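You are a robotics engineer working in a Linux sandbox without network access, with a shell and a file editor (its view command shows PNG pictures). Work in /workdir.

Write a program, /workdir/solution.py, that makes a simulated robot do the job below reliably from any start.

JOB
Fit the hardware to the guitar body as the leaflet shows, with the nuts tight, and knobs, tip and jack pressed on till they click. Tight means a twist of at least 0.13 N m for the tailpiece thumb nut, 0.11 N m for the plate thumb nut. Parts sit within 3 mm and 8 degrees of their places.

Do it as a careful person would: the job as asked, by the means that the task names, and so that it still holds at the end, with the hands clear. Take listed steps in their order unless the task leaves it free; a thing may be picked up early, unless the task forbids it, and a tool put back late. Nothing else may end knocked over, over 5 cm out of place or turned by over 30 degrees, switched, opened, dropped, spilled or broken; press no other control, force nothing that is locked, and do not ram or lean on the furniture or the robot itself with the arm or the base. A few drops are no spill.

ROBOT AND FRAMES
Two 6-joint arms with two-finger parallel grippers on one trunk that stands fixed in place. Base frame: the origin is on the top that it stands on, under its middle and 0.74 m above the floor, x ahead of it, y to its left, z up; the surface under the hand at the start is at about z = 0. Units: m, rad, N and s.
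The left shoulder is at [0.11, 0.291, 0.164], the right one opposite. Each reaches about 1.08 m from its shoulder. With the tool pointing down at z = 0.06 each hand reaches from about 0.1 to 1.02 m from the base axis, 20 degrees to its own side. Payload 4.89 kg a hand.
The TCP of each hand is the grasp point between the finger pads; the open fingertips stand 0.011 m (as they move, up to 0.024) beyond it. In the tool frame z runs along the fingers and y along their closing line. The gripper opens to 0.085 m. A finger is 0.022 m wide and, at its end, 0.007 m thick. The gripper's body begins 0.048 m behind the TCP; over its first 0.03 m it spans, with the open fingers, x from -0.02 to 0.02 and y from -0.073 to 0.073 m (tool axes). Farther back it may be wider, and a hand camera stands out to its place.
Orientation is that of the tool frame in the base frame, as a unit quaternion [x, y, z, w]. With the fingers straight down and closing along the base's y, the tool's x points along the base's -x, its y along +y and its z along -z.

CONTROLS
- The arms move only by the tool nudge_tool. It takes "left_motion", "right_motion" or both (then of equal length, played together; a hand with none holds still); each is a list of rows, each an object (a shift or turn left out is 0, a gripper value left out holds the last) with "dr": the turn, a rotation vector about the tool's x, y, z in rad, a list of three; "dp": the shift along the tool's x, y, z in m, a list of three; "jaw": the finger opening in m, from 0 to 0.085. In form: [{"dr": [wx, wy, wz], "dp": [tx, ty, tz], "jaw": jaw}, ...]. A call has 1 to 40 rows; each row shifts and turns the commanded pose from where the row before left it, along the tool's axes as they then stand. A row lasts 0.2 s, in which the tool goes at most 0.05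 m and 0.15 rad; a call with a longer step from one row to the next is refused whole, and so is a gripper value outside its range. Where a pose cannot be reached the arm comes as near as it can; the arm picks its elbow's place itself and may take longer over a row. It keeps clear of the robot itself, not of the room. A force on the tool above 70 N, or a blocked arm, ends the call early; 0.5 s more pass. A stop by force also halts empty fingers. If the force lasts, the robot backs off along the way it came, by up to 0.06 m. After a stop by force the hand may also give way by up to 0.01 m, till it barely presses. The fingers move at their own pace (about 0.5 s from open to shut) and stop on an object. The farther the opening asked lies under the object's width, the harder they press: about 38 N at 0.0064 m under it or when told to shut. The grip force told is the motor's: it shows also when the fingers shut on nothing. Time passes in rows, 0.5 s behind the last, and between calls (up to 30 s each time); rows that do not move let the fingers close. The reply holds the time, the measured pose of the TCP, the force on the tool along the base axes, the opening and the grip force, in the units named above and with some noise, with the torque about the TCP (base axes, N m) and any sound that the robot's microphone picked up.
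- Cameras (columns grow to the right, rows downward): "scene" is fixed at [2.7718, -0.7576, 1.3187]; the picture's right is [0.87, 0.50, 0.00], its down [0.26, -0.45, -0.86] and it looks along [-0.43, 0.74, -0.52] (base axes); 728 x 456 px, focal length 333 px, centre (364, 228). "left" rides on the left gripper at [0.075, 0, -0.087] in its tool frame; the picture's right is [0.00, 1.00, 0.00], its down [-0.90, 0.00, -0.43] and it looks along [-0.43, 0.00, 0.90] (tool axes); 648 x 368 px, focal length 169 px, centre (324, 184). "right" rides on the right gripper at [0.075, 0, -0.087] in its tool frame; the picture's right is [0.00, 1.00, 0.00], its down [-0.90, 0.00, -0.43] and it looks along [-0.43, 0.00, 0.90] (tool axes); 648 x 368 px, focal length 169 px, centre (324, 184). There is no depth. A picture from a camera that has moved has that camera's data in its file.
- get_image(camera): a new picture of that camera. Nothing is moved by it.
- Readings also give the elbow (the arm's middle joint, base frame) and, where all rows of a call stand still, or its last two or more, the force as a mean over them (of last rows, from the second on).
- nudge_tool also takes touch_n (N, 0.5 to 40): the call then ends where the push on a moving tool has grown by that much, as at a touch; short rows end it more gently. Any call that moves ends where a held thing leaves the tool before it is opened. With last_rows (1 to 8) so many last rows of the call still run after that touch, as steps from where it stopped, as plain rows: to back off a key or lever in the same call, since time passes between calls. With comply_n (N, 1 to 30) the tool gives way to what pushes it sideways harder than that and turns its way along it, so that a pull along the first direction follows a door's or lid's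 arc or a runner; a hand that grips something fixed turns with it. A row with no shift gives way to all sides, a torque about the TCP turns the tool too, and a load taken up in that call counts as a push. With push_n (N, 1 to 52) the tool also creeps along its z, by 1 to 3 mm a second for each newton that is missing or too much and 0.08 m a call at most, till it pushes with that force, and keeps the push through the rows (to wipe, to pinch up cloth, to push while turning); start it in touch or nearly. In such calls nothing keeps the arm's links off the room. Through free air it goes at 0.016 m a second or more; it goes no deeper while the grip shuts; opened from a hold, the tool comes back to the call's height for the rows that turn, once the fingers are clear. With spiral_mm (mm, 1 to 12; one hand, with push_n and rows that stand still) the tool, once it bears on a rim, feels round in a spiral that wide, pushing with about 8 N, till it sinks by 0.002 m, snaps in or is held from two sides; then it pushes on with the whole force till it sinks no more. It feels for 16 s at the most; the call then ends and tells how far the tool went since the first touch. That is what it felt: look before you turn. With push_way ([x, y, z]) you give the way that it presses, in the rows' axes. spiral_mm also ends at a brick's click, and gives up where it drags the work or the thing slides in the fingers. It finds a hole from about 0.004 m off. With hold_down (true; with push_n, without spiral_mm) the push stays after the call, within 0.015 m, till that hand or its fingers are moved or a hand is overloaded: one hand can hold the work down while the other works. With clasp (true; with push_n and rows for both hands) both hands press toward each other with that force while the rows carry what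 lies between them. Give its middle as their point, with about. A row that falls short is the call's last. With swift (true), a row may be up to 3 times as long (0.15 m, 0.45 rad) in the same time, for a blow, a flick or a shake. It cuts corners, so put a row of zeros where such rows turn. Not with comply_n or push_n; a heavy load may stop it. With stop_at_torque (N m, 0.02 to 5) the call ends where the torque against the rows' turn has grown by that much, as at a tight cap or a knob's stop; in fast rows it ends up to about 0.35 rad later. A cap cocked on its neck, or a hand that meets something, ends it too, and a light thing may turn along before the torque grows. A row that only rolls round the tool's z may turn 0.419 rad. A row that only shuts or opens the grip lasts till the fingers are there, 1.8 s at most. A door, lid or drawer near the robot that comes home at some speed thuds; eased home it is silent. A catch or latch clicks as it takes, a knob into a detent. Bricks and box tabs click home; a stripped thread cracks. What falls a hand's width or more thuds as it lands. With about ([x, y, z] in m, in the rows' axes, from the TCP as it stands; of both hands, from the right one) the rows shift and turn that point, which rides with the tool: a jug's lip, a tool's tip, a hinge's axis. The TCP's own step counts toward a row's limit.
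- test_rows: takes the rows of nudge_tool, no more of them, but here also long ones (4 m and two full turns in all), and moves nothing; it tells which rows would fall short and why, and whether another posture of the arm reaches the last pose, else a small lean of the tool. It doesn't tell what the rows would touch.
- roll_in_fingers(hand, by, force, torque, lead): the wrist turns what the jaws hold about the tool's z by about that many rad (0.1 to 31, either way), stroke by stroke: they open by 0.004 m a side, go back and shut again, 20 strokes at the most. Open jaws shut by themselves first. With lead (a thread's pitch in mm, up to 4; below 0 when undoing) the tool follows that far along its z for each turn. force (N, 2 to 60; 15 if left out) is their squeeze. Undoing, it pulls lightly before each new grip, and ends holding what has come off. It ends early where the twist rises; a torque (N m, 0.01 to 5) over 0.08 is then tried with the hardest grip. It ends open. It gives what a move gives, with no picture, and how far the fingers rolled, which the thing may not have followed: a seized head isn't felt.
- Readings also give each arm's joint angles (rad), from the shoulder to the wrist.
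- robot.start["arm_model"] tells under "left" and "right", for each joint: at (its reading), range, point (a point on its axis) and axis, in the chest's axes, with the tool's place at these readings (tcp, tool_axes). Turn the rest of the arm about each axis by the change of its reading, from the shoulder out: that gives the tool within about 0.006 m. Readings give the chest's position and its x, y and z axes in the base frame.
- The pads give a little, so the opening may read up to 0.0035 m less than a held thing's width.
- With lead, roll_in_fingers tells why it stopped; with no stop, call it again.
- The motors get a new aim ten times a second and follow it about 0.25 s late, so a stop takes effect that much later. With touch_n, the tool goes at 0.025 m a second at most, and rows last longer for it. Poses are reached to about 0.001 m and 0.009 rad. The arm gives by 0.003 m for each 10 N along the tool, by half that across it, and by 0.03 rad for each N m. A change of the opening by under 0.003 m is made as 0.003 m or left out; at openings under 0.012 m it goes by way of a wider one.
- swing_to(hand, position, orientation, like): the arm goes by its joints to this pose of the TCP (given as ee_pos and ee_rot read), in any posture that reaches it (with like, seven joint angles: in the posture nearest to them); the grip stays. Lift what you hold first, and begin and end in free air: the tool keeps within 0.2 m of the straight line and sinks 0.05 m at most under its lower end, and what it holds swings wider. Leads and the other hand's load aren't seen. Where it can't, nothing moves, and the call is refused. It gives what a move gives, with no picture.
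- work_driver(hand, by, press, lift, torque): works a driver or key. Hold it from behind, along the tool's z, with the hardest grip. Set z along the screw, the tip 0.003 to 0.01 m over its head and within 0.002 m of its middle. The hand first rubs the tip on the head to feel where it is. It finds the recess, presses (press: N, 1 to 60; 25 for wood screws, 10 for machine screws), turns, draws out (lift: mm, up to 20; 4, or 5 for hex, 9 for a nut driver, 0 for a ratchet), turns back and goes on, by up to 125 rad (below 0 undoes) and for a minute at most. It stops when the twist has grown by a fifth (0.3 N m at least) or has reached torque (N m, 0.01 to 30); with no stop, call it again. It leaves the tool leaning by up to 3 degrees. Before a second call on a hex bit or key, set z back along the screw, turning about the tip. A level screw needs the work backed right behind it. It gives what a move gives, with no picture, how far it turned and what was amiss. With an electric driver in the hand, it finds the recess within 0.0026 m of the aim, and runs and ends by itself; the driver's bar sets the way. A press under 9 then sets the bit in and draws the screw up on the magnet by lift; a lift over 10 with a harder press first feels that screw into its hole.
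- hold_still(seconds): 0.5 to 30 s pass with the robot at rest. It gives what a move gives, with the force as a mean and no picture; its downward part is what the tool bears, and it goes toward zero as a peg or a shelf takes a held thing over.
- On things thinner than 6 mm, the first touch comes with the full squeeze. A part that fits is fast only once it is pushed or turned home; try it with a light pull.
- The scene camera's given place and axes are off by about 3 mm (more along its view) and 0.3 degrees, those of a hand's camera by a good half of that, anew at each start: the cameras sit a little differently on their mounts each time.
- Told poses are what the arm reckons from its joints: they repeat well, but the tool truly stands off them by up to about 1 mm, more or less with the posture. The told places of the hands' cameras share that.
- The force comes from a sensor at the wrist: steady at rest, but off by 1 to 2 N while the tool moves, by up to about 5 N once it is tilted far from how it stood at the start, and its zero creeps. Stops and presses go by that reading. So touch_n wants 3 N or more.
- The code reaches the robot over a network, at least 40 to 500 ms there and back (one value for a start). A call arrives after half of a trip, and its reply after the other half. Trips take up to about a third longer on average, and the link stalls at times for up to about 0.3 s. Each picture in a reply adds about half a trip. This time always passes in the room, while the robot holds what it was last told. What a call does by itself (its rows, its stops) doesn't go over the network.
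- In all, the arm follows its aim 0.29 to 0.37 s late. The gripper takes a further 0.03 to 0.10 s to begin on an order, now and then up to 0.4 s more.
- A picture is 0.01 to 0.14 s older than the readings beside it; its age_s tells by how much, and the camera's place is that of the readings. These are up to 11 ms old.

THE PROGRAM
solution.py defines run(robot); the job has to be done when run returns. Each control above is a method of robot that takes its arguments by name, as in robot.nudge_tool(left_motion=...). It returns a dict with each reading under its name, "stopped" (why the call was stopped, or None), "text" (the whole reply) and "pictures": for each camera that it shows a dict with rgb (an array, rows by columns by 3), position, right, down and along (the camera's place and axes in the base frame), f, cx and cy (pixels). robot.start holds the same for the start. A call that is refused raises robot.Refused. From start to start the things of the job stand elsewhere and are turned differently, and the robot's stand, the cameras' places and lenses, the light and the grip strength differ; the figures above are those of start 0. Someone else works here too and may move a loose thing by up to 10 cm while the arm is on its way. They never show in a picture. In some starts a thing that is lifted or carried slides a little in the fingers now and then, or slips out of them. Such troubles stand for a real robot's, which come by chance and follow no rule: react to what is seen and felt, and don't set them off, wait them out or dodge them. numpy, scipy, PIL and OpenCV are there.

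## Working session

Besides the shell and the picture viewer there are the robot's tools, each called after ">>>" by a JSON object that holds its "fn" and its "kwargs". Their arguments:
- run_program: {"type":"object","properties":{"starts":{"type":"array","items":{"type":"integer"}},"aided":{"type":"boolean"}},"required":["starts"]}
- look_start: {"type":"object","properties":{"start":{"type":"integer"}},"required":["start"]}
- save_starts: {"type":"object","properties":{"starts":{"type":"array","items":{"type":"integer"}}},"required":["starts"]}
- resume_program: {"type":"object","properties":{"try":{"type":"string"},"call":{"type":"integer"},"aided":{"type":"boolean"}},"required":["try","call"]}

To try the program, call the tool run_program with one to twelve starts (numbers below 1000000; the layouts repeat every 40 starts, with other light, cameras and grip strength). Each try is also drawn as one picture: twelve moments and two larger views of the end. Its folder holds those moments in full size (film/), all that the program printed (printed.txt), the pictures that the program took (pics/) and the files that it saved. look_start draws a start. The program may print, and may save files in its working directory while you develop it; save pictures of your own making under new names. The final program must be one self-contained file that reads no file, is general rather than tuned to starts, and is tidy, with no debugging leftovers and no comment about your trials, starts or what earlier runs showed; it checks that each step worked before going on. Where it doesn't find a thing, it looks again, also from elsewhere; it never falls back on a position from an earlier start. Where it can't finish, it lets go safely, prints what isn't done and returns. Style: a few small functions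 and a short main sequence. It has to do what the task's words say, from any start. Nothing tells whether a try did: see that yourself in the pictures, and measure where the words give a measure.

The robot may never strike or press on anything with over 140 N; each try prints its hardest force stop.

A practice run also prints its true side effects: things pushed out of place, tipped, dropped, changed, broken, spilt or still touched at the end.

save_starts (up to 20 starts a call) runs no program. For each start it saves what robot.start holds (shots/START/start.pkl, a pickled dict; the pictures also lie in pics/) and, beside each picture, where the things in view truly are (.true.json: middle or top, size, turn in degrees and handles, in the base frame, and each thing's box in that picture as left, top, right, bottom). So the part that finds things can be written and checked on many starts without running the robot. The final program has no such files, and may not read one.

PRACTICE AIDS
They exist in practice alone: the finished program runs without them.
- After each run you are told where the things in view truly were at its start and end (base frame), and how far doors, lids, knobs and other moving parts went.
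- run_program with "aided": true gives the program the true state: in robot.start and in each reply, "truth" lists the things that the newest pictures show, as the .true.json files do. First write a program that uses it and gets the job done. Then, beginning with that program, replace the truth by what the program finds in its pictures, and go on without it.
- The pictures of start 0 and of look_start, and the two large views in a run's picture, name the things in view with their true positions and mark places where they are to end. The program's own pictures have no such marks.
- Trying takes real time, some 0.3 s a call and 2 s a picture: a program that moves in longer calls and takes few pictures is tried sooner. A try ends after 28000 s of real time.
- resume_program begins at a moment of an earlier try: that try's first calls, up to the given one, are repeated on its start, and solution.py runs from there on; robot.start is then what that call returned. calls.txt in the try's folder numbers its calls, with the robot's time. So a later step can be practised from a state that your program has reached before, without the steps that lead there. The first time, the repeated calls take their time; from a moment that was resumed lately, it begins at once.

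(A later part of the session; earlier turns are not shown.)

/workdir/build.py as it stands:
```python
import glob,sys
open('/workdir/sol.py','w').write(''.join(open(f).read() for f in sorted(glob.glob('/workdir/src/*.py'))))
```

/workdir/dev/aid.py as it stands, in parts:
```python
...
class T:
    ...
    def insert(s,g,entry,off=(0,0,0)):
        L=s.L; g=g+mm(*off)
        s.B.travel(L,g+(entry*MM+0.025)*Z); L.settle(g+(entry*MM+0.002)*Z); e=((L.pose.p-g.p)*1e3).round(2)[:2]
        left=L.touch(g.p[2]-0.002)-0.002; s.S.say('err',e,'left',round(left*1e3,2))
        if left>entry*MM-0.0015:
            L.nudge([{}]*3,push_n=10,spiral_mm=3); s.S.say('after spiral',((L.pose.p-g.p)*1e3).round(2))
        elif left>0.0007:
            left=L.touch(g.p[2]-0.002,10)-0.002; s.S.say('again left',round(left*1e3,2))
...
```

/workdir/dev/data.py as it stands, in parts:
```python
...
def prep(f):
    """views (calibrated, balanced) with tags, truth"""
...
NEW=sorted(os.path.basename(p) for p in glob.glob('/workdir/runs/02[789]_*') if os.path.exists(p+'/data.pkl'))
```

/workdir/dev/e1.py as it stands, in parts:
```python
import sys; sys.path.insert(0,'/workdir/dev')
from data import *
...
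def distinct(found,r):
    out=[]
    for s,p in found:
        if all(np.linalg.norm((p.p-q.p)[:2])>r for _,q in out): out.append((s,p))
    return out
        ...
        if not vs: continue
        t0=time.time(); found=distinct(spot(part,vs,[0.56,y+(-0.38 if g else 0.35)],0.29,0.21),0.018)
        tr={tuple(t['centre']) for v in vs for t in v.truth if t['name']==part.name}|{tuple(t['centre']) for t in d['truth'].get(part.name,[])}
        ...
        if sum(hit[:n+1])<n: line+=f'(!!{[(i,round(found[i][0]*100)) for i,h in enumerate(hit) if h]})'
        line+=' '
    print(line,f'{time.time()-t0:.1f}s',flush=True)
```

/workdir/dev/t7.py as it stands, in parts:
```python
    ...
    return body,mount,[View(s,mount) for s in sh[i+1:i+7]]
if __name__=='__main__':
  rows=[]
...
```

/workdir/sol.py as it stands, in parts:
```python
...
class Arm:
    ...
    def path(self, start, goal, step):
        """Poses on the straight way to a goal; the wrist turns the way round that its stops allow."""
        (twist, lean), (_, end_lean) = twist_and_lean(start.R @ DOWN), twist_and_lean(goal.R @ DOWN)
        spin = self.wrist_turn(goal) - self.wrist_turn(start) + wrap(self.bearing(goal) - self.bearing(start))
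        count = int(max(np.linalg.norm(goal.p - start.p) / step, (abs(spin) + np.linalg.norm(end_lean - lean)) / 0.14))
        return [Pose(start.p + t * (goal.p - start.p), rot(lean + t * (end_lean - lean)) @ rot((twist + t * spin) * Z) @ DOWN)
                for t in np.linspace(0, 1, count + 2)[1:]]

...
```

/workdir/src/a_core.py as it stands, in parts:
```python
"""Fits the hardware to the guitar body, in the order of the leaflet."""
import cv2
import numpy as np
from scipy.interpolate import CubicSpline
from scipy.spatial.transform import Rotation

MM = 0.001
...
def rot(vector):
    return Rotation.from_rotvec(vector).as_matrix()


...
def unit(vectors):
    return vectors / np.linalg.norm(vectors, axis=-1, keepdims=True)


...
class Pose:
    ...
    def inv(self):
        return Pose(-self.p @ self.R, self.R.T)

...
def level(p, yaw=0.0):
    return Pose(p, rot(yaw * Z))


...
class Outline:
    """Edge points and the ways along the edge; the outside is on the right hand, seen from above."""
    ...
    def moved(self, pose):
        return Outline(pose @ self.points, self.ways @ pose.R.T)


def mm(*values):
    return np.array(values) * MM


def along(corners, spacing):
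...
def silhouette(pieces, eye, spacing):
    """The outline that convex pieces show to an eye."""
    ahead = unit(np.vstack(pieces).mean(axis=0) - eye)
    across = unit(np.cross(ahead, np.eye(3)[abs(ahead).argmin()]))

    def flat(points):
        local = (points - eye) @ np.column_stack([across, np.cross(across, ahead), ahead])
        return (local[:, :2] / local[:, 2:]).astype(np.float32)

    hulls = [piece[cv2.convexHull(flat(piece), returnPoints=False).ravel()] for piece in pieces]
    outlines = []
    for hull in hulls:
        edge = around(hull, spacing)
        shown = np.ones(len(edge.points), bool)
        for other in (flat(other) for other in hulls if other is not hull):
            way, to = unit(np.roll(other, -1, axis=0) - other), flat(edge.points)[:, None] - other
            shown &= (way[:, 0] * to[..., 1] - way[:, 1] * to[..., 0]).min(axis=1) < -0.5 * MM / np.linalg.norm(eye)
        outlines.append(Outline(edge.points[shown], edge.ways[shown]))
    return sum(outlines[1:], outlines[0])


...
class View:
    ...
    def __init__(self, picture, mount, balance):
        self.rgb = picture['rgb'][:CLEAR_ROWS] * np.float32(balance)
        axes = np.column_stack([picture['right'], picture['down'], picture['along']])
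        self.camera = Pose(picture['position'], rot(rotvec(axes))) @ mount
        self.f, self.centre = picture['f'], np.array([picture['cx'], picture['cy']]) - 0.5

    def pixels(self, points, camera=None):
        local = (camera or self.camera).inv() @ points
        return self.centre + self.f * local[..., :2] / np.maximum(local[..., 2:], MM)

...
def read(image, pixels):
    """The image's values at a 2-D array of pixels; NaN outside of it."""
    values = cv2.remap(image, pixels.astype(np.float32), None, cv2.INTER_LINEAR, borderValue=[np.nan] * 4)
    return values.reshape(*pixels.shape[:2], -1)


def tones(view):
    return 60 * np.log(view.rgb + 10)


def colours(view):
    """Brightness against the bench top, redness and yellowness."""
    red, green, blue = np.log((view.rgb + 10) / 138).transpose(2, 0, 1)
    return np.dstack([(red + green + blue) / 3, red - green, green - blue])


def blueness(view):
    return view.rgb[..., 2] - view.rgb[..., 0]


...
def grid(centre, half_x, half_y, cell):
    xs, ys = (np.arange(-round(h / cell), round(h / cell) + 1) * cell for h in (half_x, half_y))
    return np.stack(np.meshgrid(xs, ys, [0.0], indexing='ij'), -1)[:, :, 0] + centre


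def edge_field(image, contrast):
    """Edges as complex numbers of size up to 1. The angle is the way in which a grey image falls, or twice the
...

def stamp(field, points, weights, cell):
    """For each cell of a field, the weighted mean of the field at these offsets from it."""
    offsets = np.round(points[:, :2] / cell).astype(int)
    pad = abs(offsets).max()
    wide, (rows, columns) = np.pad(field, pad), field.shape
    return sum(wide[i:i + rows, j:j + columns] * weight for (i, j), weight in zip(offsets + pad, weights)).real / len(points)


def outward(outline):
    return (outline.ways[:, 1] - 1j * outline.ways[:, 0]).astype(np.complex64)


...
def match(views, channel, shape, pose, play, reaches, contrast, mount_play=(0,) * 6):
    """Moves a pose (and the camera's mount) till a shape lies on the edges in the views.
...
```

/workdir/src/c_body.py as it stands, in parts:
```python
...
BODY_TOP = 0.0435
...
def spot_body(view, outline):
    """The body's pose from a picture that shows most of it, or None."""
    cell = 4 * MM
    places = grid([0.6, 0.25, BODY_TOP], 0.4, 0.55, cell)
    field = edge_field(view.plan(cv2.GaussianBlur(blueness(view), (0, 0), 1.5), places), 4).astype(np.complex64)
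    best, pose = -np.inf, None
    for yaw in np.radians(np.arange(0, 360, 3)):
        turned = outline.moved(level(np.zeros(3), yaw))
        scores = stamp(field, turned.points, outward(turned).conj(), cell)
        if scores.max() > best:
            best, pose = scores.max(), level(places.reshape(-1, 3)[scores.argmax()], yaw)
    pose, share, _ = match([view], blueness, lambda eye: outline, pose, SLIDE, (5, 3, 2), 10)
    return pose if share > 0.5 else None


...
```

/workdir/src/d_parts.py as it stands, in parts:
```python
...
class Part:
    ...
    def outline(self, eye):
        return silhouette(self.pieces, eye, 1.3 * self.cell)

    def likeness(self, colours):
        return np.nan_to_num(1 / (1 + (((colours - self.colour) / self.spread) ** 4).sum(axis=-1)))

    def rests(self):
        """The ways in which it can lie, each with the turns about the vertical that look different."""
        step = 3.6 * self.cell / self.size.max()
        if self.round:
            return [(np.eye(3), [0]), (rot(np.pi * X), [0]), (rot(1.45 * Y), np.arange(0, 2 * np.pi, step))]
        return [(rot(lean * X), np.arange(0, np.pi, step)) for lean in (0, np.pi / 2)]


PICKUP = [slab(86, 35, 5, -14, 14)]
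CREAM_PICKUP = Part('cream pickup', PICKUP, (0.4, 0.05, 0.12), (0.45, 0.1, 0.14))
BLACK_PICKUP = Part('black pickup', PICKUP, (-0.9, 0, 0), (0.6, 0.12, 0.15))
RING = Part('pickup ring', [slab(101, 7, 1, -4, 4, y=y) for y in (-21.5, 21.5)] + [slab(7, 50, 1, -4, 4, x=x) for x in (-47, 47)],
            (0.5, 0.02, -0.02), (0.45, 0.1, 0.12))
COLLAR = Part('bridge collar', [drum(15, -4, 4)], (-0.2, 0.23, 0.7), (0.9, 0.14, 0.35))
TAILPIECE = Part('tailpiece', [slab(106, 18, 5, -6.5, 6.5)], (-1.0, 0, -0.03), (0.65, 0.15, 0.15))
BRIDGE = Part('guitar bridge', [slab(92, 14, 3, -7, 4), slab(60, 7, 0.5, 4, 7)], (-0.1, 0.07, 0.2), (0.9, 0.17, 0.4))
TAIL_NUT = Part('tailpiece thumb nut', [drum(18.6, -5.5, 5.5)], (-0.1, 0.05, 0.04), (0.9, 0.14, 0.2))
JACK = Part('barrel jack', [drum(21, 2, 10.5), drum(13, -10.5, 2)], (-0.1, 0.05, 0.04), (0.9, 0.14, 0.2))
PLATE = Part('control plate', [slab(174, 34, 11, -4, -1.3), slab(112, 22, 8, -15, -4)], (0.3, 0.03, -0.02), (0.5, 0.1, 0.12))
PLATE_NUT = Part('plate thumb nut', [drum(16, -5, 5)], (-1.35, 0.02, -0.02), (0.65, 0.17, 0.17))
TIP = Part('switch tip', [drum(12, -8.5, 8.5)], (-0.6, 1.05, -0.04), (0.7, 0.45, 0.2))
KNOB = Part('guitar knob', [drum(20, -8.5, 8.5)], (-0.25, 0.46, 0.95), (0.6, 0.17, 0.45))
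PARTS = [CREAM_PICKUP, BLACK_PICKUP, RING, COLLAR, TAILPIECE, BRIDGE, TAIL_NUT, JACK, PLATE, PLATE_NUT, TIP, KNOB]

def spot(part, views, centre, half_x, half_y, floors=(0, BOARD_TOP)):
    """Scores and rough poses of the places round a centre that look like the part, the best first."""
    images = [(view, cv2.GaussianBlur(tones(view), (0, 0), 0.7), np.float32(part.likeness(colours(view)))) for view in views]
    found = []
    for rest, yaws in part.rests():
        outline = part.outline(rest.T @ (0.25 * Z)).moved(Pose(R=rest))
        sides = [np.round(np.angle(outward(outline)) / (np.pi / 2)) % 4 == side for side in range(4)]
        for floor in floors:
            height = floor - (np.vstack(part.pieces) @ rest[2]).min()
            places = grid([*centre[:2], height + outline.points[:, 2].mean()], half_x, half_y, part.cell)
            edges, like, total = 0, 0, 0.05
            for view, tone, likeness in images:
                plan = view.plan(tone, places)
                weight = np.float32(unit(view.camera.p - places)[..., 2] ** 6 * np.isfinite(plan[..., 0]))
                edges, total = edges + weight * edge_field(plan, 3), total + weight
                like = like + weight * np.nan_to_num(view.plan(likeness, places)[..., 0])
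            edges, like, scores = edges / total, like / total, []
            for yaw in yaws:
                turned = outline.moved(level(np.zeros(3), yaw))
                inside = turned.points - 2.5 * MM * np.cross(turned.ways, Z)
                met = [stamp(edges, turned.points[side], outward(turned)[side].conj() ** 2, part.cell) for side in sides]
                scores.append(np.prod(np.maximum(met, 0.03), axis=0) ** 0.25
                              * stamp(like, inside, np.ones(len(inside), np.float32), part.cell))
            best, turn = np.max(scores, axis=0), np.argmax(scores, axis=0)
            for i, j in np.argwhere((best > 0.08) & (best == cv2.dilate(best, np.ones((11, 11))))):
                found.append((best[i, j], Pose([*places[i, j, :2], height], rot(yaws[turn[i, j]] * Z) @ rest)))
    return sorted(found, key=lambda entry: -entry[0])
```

```bash
cd /workdir && python3 - <<'E'
s=open('src/a_core.py').read()
s=s.replace("< -0.5 * MM / np.linalg.norm(eye)","< 0.3 * MM / np.linalg.norm(eye)")
open('src/a_core.py','w').write(s)
s=open('src/d_parts.py').read()
for a,b in {"(0.4, 0.05, 0.12), (0.45, 0.1, 0.14)":"(0.3, 0.05, 0.14), (0.5, 0.09, 0.1)",
"(-0.9, 0, 0), (0.6":"(-1.0, 0, 0), (0.6",
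"(0.5, 0.02, -0.02), (0.45, 0.1, 0.12)":"(0.45, 0.02, -0.01), (0.5, 0.1, 0.1)",
"(-1.0, 0, -0.03), (0.65":"(-1.15, -0.02, -0.02), (0.65",
"(-0.1, 0.07, 0.2), (0.9, 0.17, 0.4)":"(-0.35, 0.08, 0.3), (0.9, 0.17, 0.45)",
"(-0.1, 0.05, 0.04), (0.9, 0.14, 0.2)":"(-0.25, 0.05, 0.06), (0.9, 0.14, 0.2)",
"(-1.35, 0.02, -0.02), (0.65":"(-1.3, 0.02, -0.02), (0.75",
"(-0.6, 1.05, -0.04), (0.7, 0.45, 0.2)":"(-0.7, 1.05, -0.02), (0.7, 0.5, 0.2)",
"(-0.25, 0.46, 0.95)":"(-0.25, 0.44, 0.9)"}.items():
    assert a in s,a
    s=s.replace(a,b)
open('src/d_parts.py','w').write(s)
E
python3 build.py; python3 dev/e1.py
```

```text
start10: am_pickup +54-13 ck_pickup +58-12 ckup_ring +61+59-16 ge_collar +61+52-14 tailpiece +64-32 bridge +62-41 piece_nut +88+82-33 rrel_jack -68-52(!![(3, 29)]) rol_plate +83-29 plate_nut +51+37-21 witch_tip +31 knob +83+82+71-15  1.7s
start12: am_pickup +86-14 ck_pickup +63-17 ckup_ring +78+75-20 ge_collar +62+50-11 tailpiece +58-30 bridge +50-36 piece_nut +75+66-29 rrel_jack -46-43(!![(6, 22), (8, 21)]) rol_plate +64-24 plate_nut +68+37-22 witch_tip +52 knob +80+75+66-15  1.8s
start14: am_pickup +83-11 ck_pickup +61-14 ckup_ring +77+75-19 ge_collar +57+56-10 tailpiece +57-22 bridge +69-38 piece_nut +87+65-34 rrel_jack -66-48(!![(2, 46)]) rol_plate +58-19 plate_nut +66+47-18 witch_tip +52 knob +84+75+73-13  1.6s
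start17: am_pickup +83-11 ck_pickup +62-25 ckup_ring +74+72-15 ge_collar +67+57-11 tailpiece +53-22 bridge +53-30 piece_nut +75+53-29 rrel_jack -59-40(!![(7, 22)]) rol_plate +82-29 plate_nut +55+47-22 witch_tip +28 knob +80+72+67-14  1.6s
start19: am_pickup +81-12 ck_pickup +59-13 ckup_ring +69+66-19 ge_collar +62+62-13 tailpiece +61-23 bridge +62-37 piece_nut +60+59-31 rrel_jack -44-44(!![(12, 19)]) rol_plate +52-18 plate_nut +52+49-31 witch_tip +26 knob +78+73+64-14  1.6s
start22: am_pickup +82-24 ck_pickup +49-15 ckup_ring +77+71-17 ge_collar +51+50-16 tailpiece +45-18 bridge +62-40 piece_nut +87+61-32 rrel_jack -62-43(!![(9, 19)]) rol_plate +86-28 plate_nut +59+44-24 witch_tip +22 knob +83+80+78-17  1.8s
start25: am_pickup +45-10 ck_pickup +59-24 ckup_ring +71+65-15 tailpiece +58-20 bridge +30-28  1.1s
start30: am_pickup +83-16 ck_pickup +58-20 ckup_ring +71+69-16 ge_collar +57+53-19 tailpiece +55-25 bridge +48-42 piece_nut +73+44-30 rrel_jack -44+32 rol_plate +76-30 plate_nut +79+67-34 witch_tip +26 knob +73+72+65-11  1.7s
start36: am_pickup +83-15 ck_pickup +52-15 ckup_ring +77+77-15 ge_collar +76+59-10 tailpiece +61-18 bridge -42+40 piece_nut +66+63-40 rrel_jack -59-48(!![(8, 21), (11, 18)]) rol_plate +85-28 plate_nut +74+52-17 witch_tip +30 knob +86+77+70-15  1.9s
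start38: am_pickup +78-12 ck_pickup +60-36 ckup_ring +69+65-15 ge_collar +73+49-10 tailpiece +62-25 bridge +54-45 piece_nut +65+44-29 rrel_jack -48+34 rol_plate +80-25 plate_nut +64+46-23 witch_tip +28 knob +82+81+70-15  1.6s
start39: am_pickup +74-11 ck_pickup +53-23 ckup_ring +71+68-14 tailpiece +61-21 bridge -45-43(!![(2, 42)])  1.2s
start5: am_pickup +78-16 ck_pickup +51-35 ckup_ring +70+65-14 ge_collar +54+52-12 tailpiece +65-28 bridge -61-48(!![(2, 46)]) piece_nut +66+64-39 rrel_jack -52-39(!![(3, 30)]) rol_plate +80-28 plate_nut +66+57-19 witch_tip +48 knob +78+69+67-14  1.7s
```

```bash
cd /workdir && python3 - <<'E'
s=open('src/a_core.py').read()
s=s.replace('''        return Outline(pose @ self.points, self.ways @ pose.R.T)
''','''        return Outline(pose @ self.points, self.ways @ pose.R.T)

    def cast(self, eye):
        """The outline as an eye sees it on the plane z = 0."""
        here, ahead = (eye + (p - eye) * eye[2] / (eye[2] - p[:, 2:]) for p in (self.points, self.points + MM * self.ways))
        return Outline(here, unit(ahead - here + 1e-12))
''')
s=s.replace('''    wide, (rows, columns) = np.pad(field, pad), field.shape
    return sum(wide[i:i + rows, j:j + columns] * weight for (i, j), weight in zip(offsets + pad, weights)).real / len(points)
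''','''    wide, (rows, columns) = np.pad(field, pad), field.shape
    return sum(wide[i:i + rows, j:j + columns] * weight for (i, j), weight in zip(offsets + pad, weights)).real / len(points)
''')
a=s.index('def stamp'); b=s.index('def outward')
s=s[:a]+'''def stamp(field, points, cell, margin):
    """For each point, the field's values at that offset from each cell that lies within the field's margin."""
    offsets = np.clip(np.round(points[:, :2] / cell).astype(int), -margin, margin) + margin
    return sliding_window_view(field, np.subtract(field.shape, 2 * margin))[offsets[:, 0], offsets[:, 1]]


'''+s[b:]
s=s.replace("import numpy as np\n","import numpy as np\nfrom numpy.lib.stride_tricks import sliding_window_view\n")
open('src/a_core.py','w').write(s)
s=open('src/c_body.py').read()
s=s.replace('''    cell = 4 * MM
    places = grid([0.6, 0.25, BODY_TOP], 0.4, 0.55, cell)
''','''    cell, margin = 4 * MM, 70
    places = grid([0.58, 0.25, BODY_TOP], 0.2 + margin * cell, 0.3 + margin * cell, cell)
''').replace(".astype(np.complex64)\n    best","\n    best").replace('''        scores = stamp(field, turned.points, outward(turned).conj(), cell)
        if scores.max() > best:
            best, pose = scores.max(), level(places.reshape(-1, 3)[scores.argmax()], yaw)
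''','''        scores = np.tensordot(outward(turned).conj(), stamp(field, turned.points, cell, margin), 1).real
        if scores.max() > best:
            best, pose = scores.max(), level(places[margin:-margin, margin:-margin].reshape(-1, 3)[scores.argmax()], yaw)
''')
open('src/c_body.py','w').write(s)
s=open('src/d_parts.py').read()
a=s.index('def spot(')
s=s[:a]+'''def rate(outline, edges, like, cell, margin):
    """For each cell, how well edges run along all four sides of an outline and the colour inside is right."""
    normals = outward(outline)
    spread = outline.points[:, 0] + 1j * outline.points[:, 1]
    side = np.round((np.angle(normals) - np.angle(((spread - spread.mean()) ** 2).sum()) / 2) / (np.pi / 2)) % 4
    weights = (side == np.arange(4)[:, None]) / np.maximum(np.bincount(side.astype(int), minlength=4), 1)[:, None]
    met = np.tensordot(np.complex64(weights * normals.conj() ** 2), stamp(edges, outline.points, cell, margin), 1).real
    inside = stamp(like, (outline.points - 2.5 * MM * np.cross(outline.ways, Z))[::2], cell, margin).mean(axis=0)
    return np.prod(np.maximum(met, 0.03), axis=0) ** 0.25 * inside


def spot(part, views, centre, half, floors):
    """Scores and rough poses of what looks like the part in a square round a centre, the best first."""
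    margin = int(0.7 * np.linalg.norm(part.size) / part.cell) + 2
    found = []
    for rest, yaws in part.rests():
        for floor in floors:
            middle = np.array([*centre[:2], floor - (np.vstack(part.pieces) @ rest[2]).min()])
            places = grid(middle, *[half + margin * part.cell] * 2, part.cell)
            scores, total = 0, 0.05
            for view in views:
                eye = view.camera.p - middle
                if unit(eye)[2] < 0.7:
                    continue
                plan = view.plan(view.smooth, places)
                edges, like = edge_field(60 * plan, 3), np.float32(part.likeness(colours(plan)))
                weight = unit(eye)[2] ** 4 * np.isfinite(plan[margin:-margin, margin:-margin, 0])
                total = total + weight
                if like.max() > 0.5 and weight.any():
                    turns = [Pose(R=rot(yaw * Z) @ rest) for yaw in yaws]
                    scores = scores + weight * np.array([rate(part.outline(turn.inv() @ eye).moved(turn).cast(eye),
                                                              edges, like, part.cell, margin) for turn in turns])
            if np.any(scores):
                best, turn = np.float32(scores.max(axis=0) / total), scores.argmax(axis=0)
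                found += [(best[i, j], Pose(places[i + margin, j + margin], rot(yaws[turn[i, j]] * Z) @ rest))
                          for i, j in np.argwhere((best > 0.1) & (best == cv2.dilate(best, np.ones((11, 11)))))]
    return sorted(found, key=lambda entry: -entry[0])
'''
open('src/d_parts.py','w').write(s)
s=open('src/a_core.py').read()
a=s.index('def colours'); b=s.index('def blueness')
s=s[:a]+'''def colours(logs):
    """Brightness against the bench top, redness and yellowness."""
    return logs @ np.float32([[1 / 3, 1, 0], [1 / 3, -1, 1], [1 / 3, 0, -1]])


'''+s[b:]
s=s.replace("        axes = np.column_stack([picture","        self.smooth = cv2.GaussianBlur(np.log((self.rgb + 10) / 138), (0, 0), 0.6)\n        axes = np.column_stack([picture")
open('src/a_core.py','w').write(s)
s=open('dev/e1.py').read()
s=s.replace("found=distinct(spot(part,vs,[0.56,y+(-0.38 if g else 0.35)],0.29,0.21),0.018)","found=distinct(tiles(part,vs,y+(-0.38 if g else 0.35)),0.018)").replace("GREEN=[","""def tiles(part,vs,y):
    h=0.04 if part.round else 0.06
    return sorted(sum((spot(part,vs,c,h,(0,0.009)) for c in grid([0.56,y,0],0.24,0.16 if part.round else 0.18,2*h).reshape(-1,3)),[]),key=lambda e:-e[0])
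GREEN=[""").replace("        line+=' '","        line+=f'[{time.time()-t0:.0f}] '")
open('dev/e1.py','w').write(s)
E
python3 build.py; rm runs/027_start12/cal.pkl; OMP_NUM_THREADS=1 OPENBLAS_NUM_THREADS=1 timeout 550 python3 dev/e1.py 027_start12 027_start17 &  OMP_NUM_THREADS=1 OPENBLAS_NUM_THREADS=1 timeout 550 python3 dev/e1.py 027_start5 027_start36; wait
```

```text
start12: am_pickup +53-18[7] ck_pickup +33-17[8] ckup_ring +73+68-28[24] ge_collar +59+54-11[3] tailpiece +50-30[6] bridge +47-39[11] piece_nut +57+38-30[5] rrel_jack -42-28(!![(2, 25)])[7] rol_plate -28-27(!![(2, 25)])[8] plate_nut +64+35-25[3] witch_tip +45[2] knob +68+58+37-13[4]  4.3s
start5: am_pickup +67-16[8] ck_pickup -35+31[8] ckup_ring +66+62-19[24] ge_collar +56+55-13[3] tailpiece +67-29[6] bridge -59+53[11] piece_nut +61+50-39[5] rrel_jack -48+47[8] rol_plate +77-20[8] plate_nut +61+48-36[3] witch_tip +51[2] knob +76+58+51-11[4]  4.2s
start17: am_pickup +63-14[8] ck_pickup +40-24[8] ckup_ring +70+50-19[25] ge_collar +64+59-13[3] tailpiece +29-19[6] bridge +52-36[11] piece_nut +57+51-29[5] rrel_jack -37-33(!![(2, 24)])[8] rol_plate +78-20[8] plate_nut +54+46-29[3] witch_tip +55[2] knob +73+55+52-11[4]  4.1s
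start36: am_pickup +62-15[8] ck_pickup -30-22(!![])[8] ckup_ring +72+67-27[26] ge_collar +77+55-10[3] tailpiece +36-26[6] bridge -38-33(!![(3, 28)])[12] piece_nut +56+48-29[5] rrel_jack -43-36(!![(2, 27)])[8] rol_plate +78-22[8] plate_nut +67+41-30[3] witch_tip +55[2] knob +84+73+43[4]  4.5s
```

```bash
cd /workdir && python3 - <<'E'
s=open('src/a_core.py').read()
a=s.index('\n    def cast'); b=s.index('\n\ndef mm(')
s=s[:a]+s[b:]
a=s.index('def tones'); b=s.index('def colours')
s=s[:a]+'''def tones(view):
    return 60 * np.log((view.rgb + 10) / 138)


'''+s[b:]
s=s.replace('''def colours(logs):
    """Brightness against the bench top, redness and yellowness."""
    return logs @ np.float32(''','''def colours(view):
    """Brightness against the bench top, redness and yellowness."""
    return tones(view) / 60 @ np.float32(''')
s=s.replace("        self.smooth = cv2.GaussianBlur(np.log((self.rgb + 10) / 138), (0, 0), 0.6)\n","")
open('src/a_core.py','w').write(s)
s=open('src/d_parts.py').read()
a=s.index('def rate(')
s=s[:a]+'''def by_side(outline):
    """Weights that average over each of the four sides of an outline, which is squared to the axes."""
    sides = np.round(np.angle(outward(outline)) / (np.pi / 2)) % 4 == np.arange(4)[:, None]
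    return np.float32(sides / np.maximum(sides.sum(axis=1, keepdims=True), 1))


def mosaic(views, images, places):
    """The edges and the likeness at some places, averaged over the views; steep views count most."""
    edges, like, total = 0, 0, 0.05
    for view, (tone, likeness) in zip(views, images):
        plan = view.plan(tone, places)
        weight = np.float32(unit(view.camera.p - places)[..., 2] ** 6 * np.isfinite(plan[..., 0]))
        edges, total = edges + weight * edge_field(plan, 3), total + weight
        like = like + weight * np.nan_to_num(view.plan(likeness, places)[..., 0])
    return edges / total, like / total


def spot(part, views, centre, half, floors):
    """Scores and rough poses of what looks like the part round a centre, the best first.

    A place scores if edges run along all four sides of the part's outline and the colour inside is right.
    """
    images = [(cv2.GaussianBlur(tones(view), (0, 0), 0.7), np.float32(part.likeness(colours(view)))) for view in views]
    cell, margin = part.cell, int(0.6 * np.linalg.norm(part.size) / part.cell)
    found = []
    for (rest, yaws), floor in product(part.rests(), floors):
        outline = part.outline(rest.T @ (0.25 * Z)).moved(Pose(R=rest))
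        height = floor - (np.vstack(part.pieces) @ rest[2]).min()
        places = grid([*centre[:2], height + outline.points[:, 2].mean()], *np.add(half, margin * cell), cell)
        (edges, like), scores = mosaic(views, images, places), []
        for turned in (outline.moved(level(np.zeros(3), yaw)) for yaw in yaws):
            met = np.tensordot(by_side(outline) * outward(turned).conj() ** 2, stamp(edges, turned.points, cell, margin), 1)
            inside = stamp(like, turned.inside()[::2], cell, margin).mean(axis=0)
            scores.append(np.prod(np.maximum(met.real, 0.03), axis=0) ** 0.25 * inside)
        best, turn = np.max(scores, axis=0), np.argmax(scores, axis=0)
        found += [(best[i, j], Pose([*places[i + margin, j + margin, :2], height], rot(yaws[turn[i, j]] * Z) @ rest))
                  for i, j in np.argwhere((best > 0.1) & (best == cv2.dilate(best, np.ones((11, 11)))))]
    return sorted(found, key=lambda entry: -entry[0])


def fit(part, views, pose):
    """Refines a rough pose on the part's silhouette. Returns a score and the pose."""
    lean = 0.04 if part.round and abs(pose.R[2, 2]) > 0.9 else 0.15
    pose, share, _ = match(views, tones, part.outline, pose, (0.005, 0.005, 0.003, lean, lean, 0.15), (4, 3, 2, 2, 1.5), 6)
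    like = [view.plan(colours(view), part.outline(pose.inv() @ view.camera.p).moved(pose).inside()) for view in views]
    return share, part.likeness(np.vstack(like)).mean(), pose
'''
open('src/d_parts.py','w').write(s)
s=open('src/a_core.py').read()
s=s.replace('''        return Outline(pose @ self.points, self.ways @ pose.R.T)
''','''        return Outline(pose @ self.points, self.ways @ pose.R.T)

    def inside(self):
        return self.points - 2.5 * MM * np.cross(self.ways, Z)
''').replace("import cv2\n","from itertools import product\n\nimport cv2\n")
open('src/a_core.py','w').write(s)
s=open('dev/e1.py').read()
s=s.replace("tiles(part,vs,y+(-0.38 if g else 0.35)),0.018","spot(part,vs,[0.56,y+(-0.38 if g else 0.35)],(0.29,0.21),(0,0.009)),0.018")
open('dev/e1.py','w').write(s)
E
python3 build.py
cat > dev/e3.py <<'E'
import sys; sys.path.insert(0,'/workdir/dev')
from data import *
import time
BY={p.name:p for p in PARTS}
def pairs(d,names):
    vs=[v for v in d['views'] if v.tag.startswith('close')]
    for a,b in zip(vs[::2],vs[1::2]):
        part=BY[a.tag[6:]]
        if names and part not in names: continue
        mid=(a.camera.p+b.camera.p)/2
        ts=[t for v in (a,b) for t in v.truth if t['name']==part.name] or d['truth'][part.name]
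        t=min(ts,key=lambda t:np.linalg.norm((mid-t['centre'])[:2]))
        if np.linalg.norm((mid-t['centre'])[:2])<0.03: yield part,[a,b],t
def tile(part,v,p,txt,size=160):
    c=v.pixels(p.p); k=size/160*(4 if part.round else 1.6 if part is not PLATE else 0.8)
    im=cv2.warpAffine(np.clip(v.rgb,0,255).astype(np.uint8),np.float32([[k,0,-k*c[0]+size/2],[0,k,-k*c[1]+size/2]]),(size,size),flags=cv2.INTER_CUBIC)
    for q in (v.pixels(part.outline(p.inv()@v.camera.p).moved(p).points)-c)*k+size/2: cv2.circle(im,tuple(np.round(q).astype(int)),0,(0,255,255),1)
    cv2.putText(im,txt,(2,12),0,0.4,(255,255,0),1); return im
def sheet(tiles,n=10):
    tiles=tiles+[np.zeros_like(tiles[0])]*(-len(tiles)%n)
    cv2.imwrite('/workdir/pics/m.png',np.vstack([np.hstack(tiles[i:i+n]) for i in range(0,len(tiles),n)])[...,::-1])
if __name__=='__main__':
  names=[globals()[a] for a in sys.argv[1:]]; res={}; tiles=[]
  for f in NEW:
    d=prep(f)
    for part,vs,t in pairs(d,names):
        c=np.array(t['centre']); t0=time.time()
        found=spot(part,vs,c+[0.003,-0.002,0],(0.015,0.015),(0,0.009))[:6]
        fits=[fit(part,vs,p) for s,p in found]
        if not fits: print('NONE',f,part.name); continue
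        sh,li,p=max(fits,key=lambda e:e[0]*e[1]); tilt=np.degrees(np.arccos(p.R[2,2]))
        e=(p.p-c)*1e3; tt=t['tilt']; 
        if part is not JACK: tilt=min(tilt,180-tilt); tt=min(tt,180-tt)
        res.setdefault(part.name,[]).append([*e,tilt-tt,sh,li,found[0][0]])
        if np.abs(e[:2]).max()>(2 if vs[0].hand=='left' else 4) or abs(tilt-tt)>8 or sh*li<0.45 or len(names)==1:
            print(f[4:],part.name,e.round(1),'tilt',round(tilt),t['tilt'],'share %.2f like %.2f spot %.2f'%(sh,li,found[0][0]))
            tiles+=[tile(part,v,p,f'{f[9:]} {sh:.2f} {li:.2f}') for v in vs]
  for k,r in res.items():
    r=np.array(r); print(f'{k:20s}',len(r),'med',np.median(r,0).round(2),'sd',(1.48*np.median(abs(r-np.median(r,0)),0))[:4].round(2),'min',r[:,4:].min(0).round(2))
  if tiles: sheet(tiles[:70])
E
export OMP_NUM_THREADS=1 OPENBLAS_NUM_THREADS=1; time python3 dev/e3.py
```

```text
start10 cream pickup [-3.9 -0.4  3.6] tilt 3 26 share 0.63 like 0.61 spot 0.44
start10 black pickup [-0.9 -0.5  1.2] tilt 3 0 share 0.70 like 0.63 spot 0.56
start10 bridge collar [-0.5 -2.2 -0.6] tilt 1 0 share 0.72 like 0.79 spot 0.72
start10 barrel jack [ 0.1 -2.4  0.4] tilt 77 75 share 0.60 like 0.81 spot 0.21
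start10 plate thumb nut [-0.6 -1.5 -1.5] tilt 6 0 share 0.73 like 0.50 spot 0.54
start10 guitar knob [-0.7 -2.5 -2.4] tilt 7 0 share 0.61 like 0.57 spot 0.74
start10 guitar knob [-0.4 -1.1 -2. ] tilt 8 0 share 0.63 like 0.64 spot 0.74
start10 guitar knob [-1.1 -1.6 -2.7] tilt 4 0 share 0.66 like 0.58 spot 0.72
start10 switch tip [-1.5 -2.1  0.7] tilt 86 90 share 0.62 like 0.67 spot 0.36
start12 black pickup [ 0.6  2.1 -0.3] tilt 3 0 share 0.66 like 0.60 spot 0.67
start12 tailpiece thumb nut [ 0.6  0.5 -1.8] tilt 2 0 share 0.60 like 0.63 spot 0.75
start12 tailpiece thumb nut [0.3 0.3 0.5] tilt 71 0 share 0.55 like 0.76 spot 0.82
start12 barrel jack [ 1.7 -6.  12.5] tilt 4 75 share 0.40 like 0.92 spot 0.25
start12 plate thumb nut [ 0.6  0.7 -1.1] tilt 5 0 share 0.79 like 0.56 spot 0.67
start12 plate thumb nut [ 0.6  0.5 -1.3] tilt 3 0 share 0.84 like 0.45 spot 0.55
start12 guitar knob [ 0.4  0.6 -2.3] tilt 6 0 share 0.60 like 0.60 spot 0.74
start12 guitar knob [ 0.5  0.4 -2.5] tilt 4 0 share 0.68 like 0.64 spot 0.72
start12 guitar knob [ 0.4  0.4 -2.4] tilt 5 0 share 0.62 like 0.62 spot 0.73
start12 switch tip [ 0.7  0.6 -3.2] tilt 4 0 share 0.61 like 0.52 spot 0.55
start14 tailpiece thumb nut [-0.   0.1 -1.4] tilt 2 0 share 0.59 like 0.74 spot 0.84
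start14 plate thumb nut [-0.7  0.2 -1.4] tilt 3 0 share 0.76 like 0.55 spot 0.65
start14 guitar knob [ 0.   0.9 -2.3] tilt 7 0 share 0.68 like 0.62 spot 0.74
start14 guitar knob [-0.1  0.5 -2.2] tilt 9 0 share 0.61 like 0.63 spot 0.69
start14 switch tip [-0.1  0.8 -2.9] tilt 5 0 share 0.65 like 0.49 spot 0.54
start17 tailpiece thumb nut [ 1.7  1.  -2.4] tilt 1 0 share 0.62 like 0.66 spot 0.79
start17 plate thumb nut [ 1.3  1.2 -0.9] tilt 4 0 share 0.84 like 0.53 spot 0.56
start17 guitar knob [ 1.4  0.5 -2.3] tilt 3 0 share 0.66 like 0.62 spot 0.74
start17 switch tip [ 1.6  1.3 -0.7] tilt 84 90 share 0.58 like 0.73 spot 0.32
start19 bridge collar [ 0.3 -1.2 -1.6] tilt 1 0 share 0.67 like 0.64 spot 0.60
start19 tailpiece thumb nut [ 0.5 -1.  -1.7] tilt 1 0 share 0.63 like 0.70 spot 0.84
start19 tailpiece thumb nut [ 0.4 -1.  -1.6] tilt 2 0 share 0.65 like 0.69 spot 0.78
start19 guitar knob [ 0.2 -0.7 -2.9] tilt 5 0 share 0.72 like 0.60 spot 0.72
start19 guitar knob [ 0.8 -1.6 -3.3] tilt 6 0 share 0.65 like 0.55 spot 0.70
start19 guitar knob [-0.1 -1.2 -3. ] tilt 3 0 share 0.58 like 0.58 spot 0.72
start22 black pickup [-1.   1.8 -5.4] tilt 7 0 share 0.68 like 0.66 spot 0.56
start22 bridge collar [ 0.5 -2.2  3.1] tilt 0 0 share 0.58 like 0.81 spot 0.75
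start22 guitar knob [-0.1 -0.5 -2.6] tilt 9 0 share 0.72 like 0.64 spot 0.72
start22 guitar knob [-0.4 -0.9 -2.6] tilt 5 0 share 0.71 like 0.62 spot 0.72
start30 black pickup [ 2.  -0.2 -1.5] tilt 3 0 share 0.72 like 0.62 spot 0.59
start30 bridge collar [ 0.1 -1.5 -0. ] tilt 1 0 share 0.60 like 0.69 spot 0.67
start30 tailpiece thumb nut [ 0.2 -1.4 -2.5] tilt 2 0 share 0.65 like 0.65 spot 0.63
start30 barrel jack [-0.8  7.6 12.3] tilt 179 75 share 0.37 like 0.91 spot 0.21
start30 guitar knob [ 0.6 -1.8 -3.3] tilt 6 0 share 0.71 like 0.53 spot 0.68
start30 guitar knob [-0.2 -1.2 -3.1] tilt 6 0 share 0.61 like 0.51 spot 0.67
start36 black pickup [-0.4  1.7 -2.9] tilt 3 0 share 0.71 like 0.61 spot 0.61
start36 guitar bridge [ -1.8  -0.1 -10.6] tilt 86 0 share 0.66 like 0.78 spot 0.32
start36 tailpiece thumb nut [ -0.6   4.6 -10. ] tilt 3 0 share 0.60 like 0.70 spot 0.79
start36 barrel jack [-5.8  6.2  8.5] tilt 179 75 share 0.38 like 0.95 spot 0.26
start36 plate thumb nut [-0.1  1.5 -1.6] tilt 4 0 share 0.81 like 0.54 spot 0.59
start36 plate thumb nut [ 0.1  1.5 -2.2] tilt 4 0 share 0.84 like 0.54 spot 0.60
start36 guitar knob [-0.   1.6 -2.7] tilt 5 0 share 0.65 like 0.67 spot 0.73
start36 switch tip [ 1.8  0.  -1.2] tilt 5 90 share 0.65 like 0.76 spot 0.34
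start38 bridge collar [-0.7  2.8  2.2] tilt 1 0 share 0.54 like 0.72 spot 0.69
start38 tailpiece thumb nut [-0.   1.3 -1.9] tilt 1 0 share 0.63 like 0.62 spot 0.69
start38 barrel jack [-2.8 -1.1 10.5] tilt 175 75 share 0.35 like 0.96 spot 0.28
start38 guitar knob [ 0.3  0.5 -3. ] tilt 6 0 share 0.56 like 0.55 spot 0.70
start38 guitar knob [ 0.1  1.4 -2.7] tilt 5 0 share 0.64 like 0.58 spot 0.71
start38 guitar knob [-0.3  1.2 -3.1] tilt 5 0 share 0.68 like 0.57 spot 0.69
start38 switch tip [ 0.1  0.9 -1.3] tilt 78 90 share 0.69 like 0.66 spot 0.31
start39 black pickup [ 1.3 -1.1 -1.7] tilt 4 0 share 0.71 like 0.61 spot 0.49
start39 guitar bridge [-1.8 -2.6 -2.1] tilt 80 0 share 0.71 like 0.86 spot 0.44
start5 black pickup [ 3.7 -1.1 -3.5] tilt 3 0 share 0.67 like 0.65 spot 0.54
start5 tailpiece [ 4.7 -0.1 -1.8] tilt 9 0 share 0.68 like 0.84 spot 0.71
start5 bridge collar [ 0.1 -1.3  0.6] tilt 65 0 share 0.63 like 0.81 spot 0.73
start5 tailpiece thumb nut [ 0.5 -1.3 -2.1] tilt 2 0 share 0.61 like 0.58 spot 0.75
start5 barrel jack [ 2.6 -4.1 -5.4] tilt 1 75 share 0.37 like 0.82 spot 0.32
start5 plate thumb nut [-0.  -1.1 -0.5] tilt 1 0 share 0.87 like 0.51 spot 0.60
start5 guitar knob [ 0.1 -0.9 -3.3] tilt 6 0 share 0.62 like 0.61 spot 0.70
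start5 guitar knob [ 0.8 -1.3 -3.2] tilt 6 0 share 0.62 like 0.62 spot 0.67
start5 guitar knob [-0.1 -1.1 -2.8] tilt 4 0 share 0.67 like 0.60 spot 0.70
start5 switch tip [ -0.5   1.5 -11.7] tilt 1 0 share 0.56 like 0.44 spot 0.51
cream pickup         11 med [ 0.01  0.56 -0.59  1.81  0.92  0.78  0.76] sd [1.04 1.41 1.12 1.12] min [0.63 0.61 0.44]
black pickup         12 med [ 0.3   0.01 -1.97  3.04  0.7   0.65  0.58] sd [1.6  1.37 1.84 0.89] min [0.66 0.6  0.49]
pickup ring          24 med [-0.34 -0.17  2.21  1.17  0.79  0.91  0.72] sd [1.52 1.88 1.32 1.48] min [0.64 0.77 0.65]
tailpiece            12 med [ 0.26 -0.57 -1.21  1.08  0.88  0.8   0.7 ] sd [1.65 1.12 0.83 0.54] min [0.68 0.72 0.55]
guitar bridge        12 med [-0.88 -1.   -0.55  1.83  0.76  0.85  0.52] sd [1.51 2.16 2.08 4.55] min [0.59 0.78 0.32]
control plate        10 med [-0.01 -0.18  0.39  2.08  0.84  0.95  0.76] sd [0.32 1.49 0.47 2.21] min [0.75 0.92 0.51]
bridge collar        20 med [ 0.14  0.08 -0.71  0.99  0.68  0.8   0.71] sd [0.25 1.55 0.67 0.65] min [0.54 0.64 0.6 ]
tailpiece thumb nut  20 med [ 0.21 -0.37 -2.13  1.67  0.65  0.7   0.79] sd [0.45 1.35 0.55 0.89] min [0.55 0.58 0.63]
barrel jack          10 med [ 0.15 -1.03  0.06  1.84  0.48  0.89  0.24] sd [ 1.84  2.55  5.43 55.66] min [0.35 0.81 0.2 ]
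plate thumb nut      20 med [-0.07 -0.17 -1.17  3.66  0.85  0.56  0.64] sd [0.44 1.55 0.42 1.34] min [0.73 0.45 0.54]
guitar knob          25 med [ 0.07 -0.49 -2.73  5.48  0.65  0.61  0.72] sd [0.52 1.43 0.5  1.1 ] min [0.56 0.51 0.67]
switch tip           10 med [ 0.09  0.3  -0.96 -2.31  0.65  0.67  0.35] sd [0.95 1.63 0.95 5.76] min [0.56 0.44 0.31]
real	0m33.220s
user	0m32.565s
sys	0m0.300s
```

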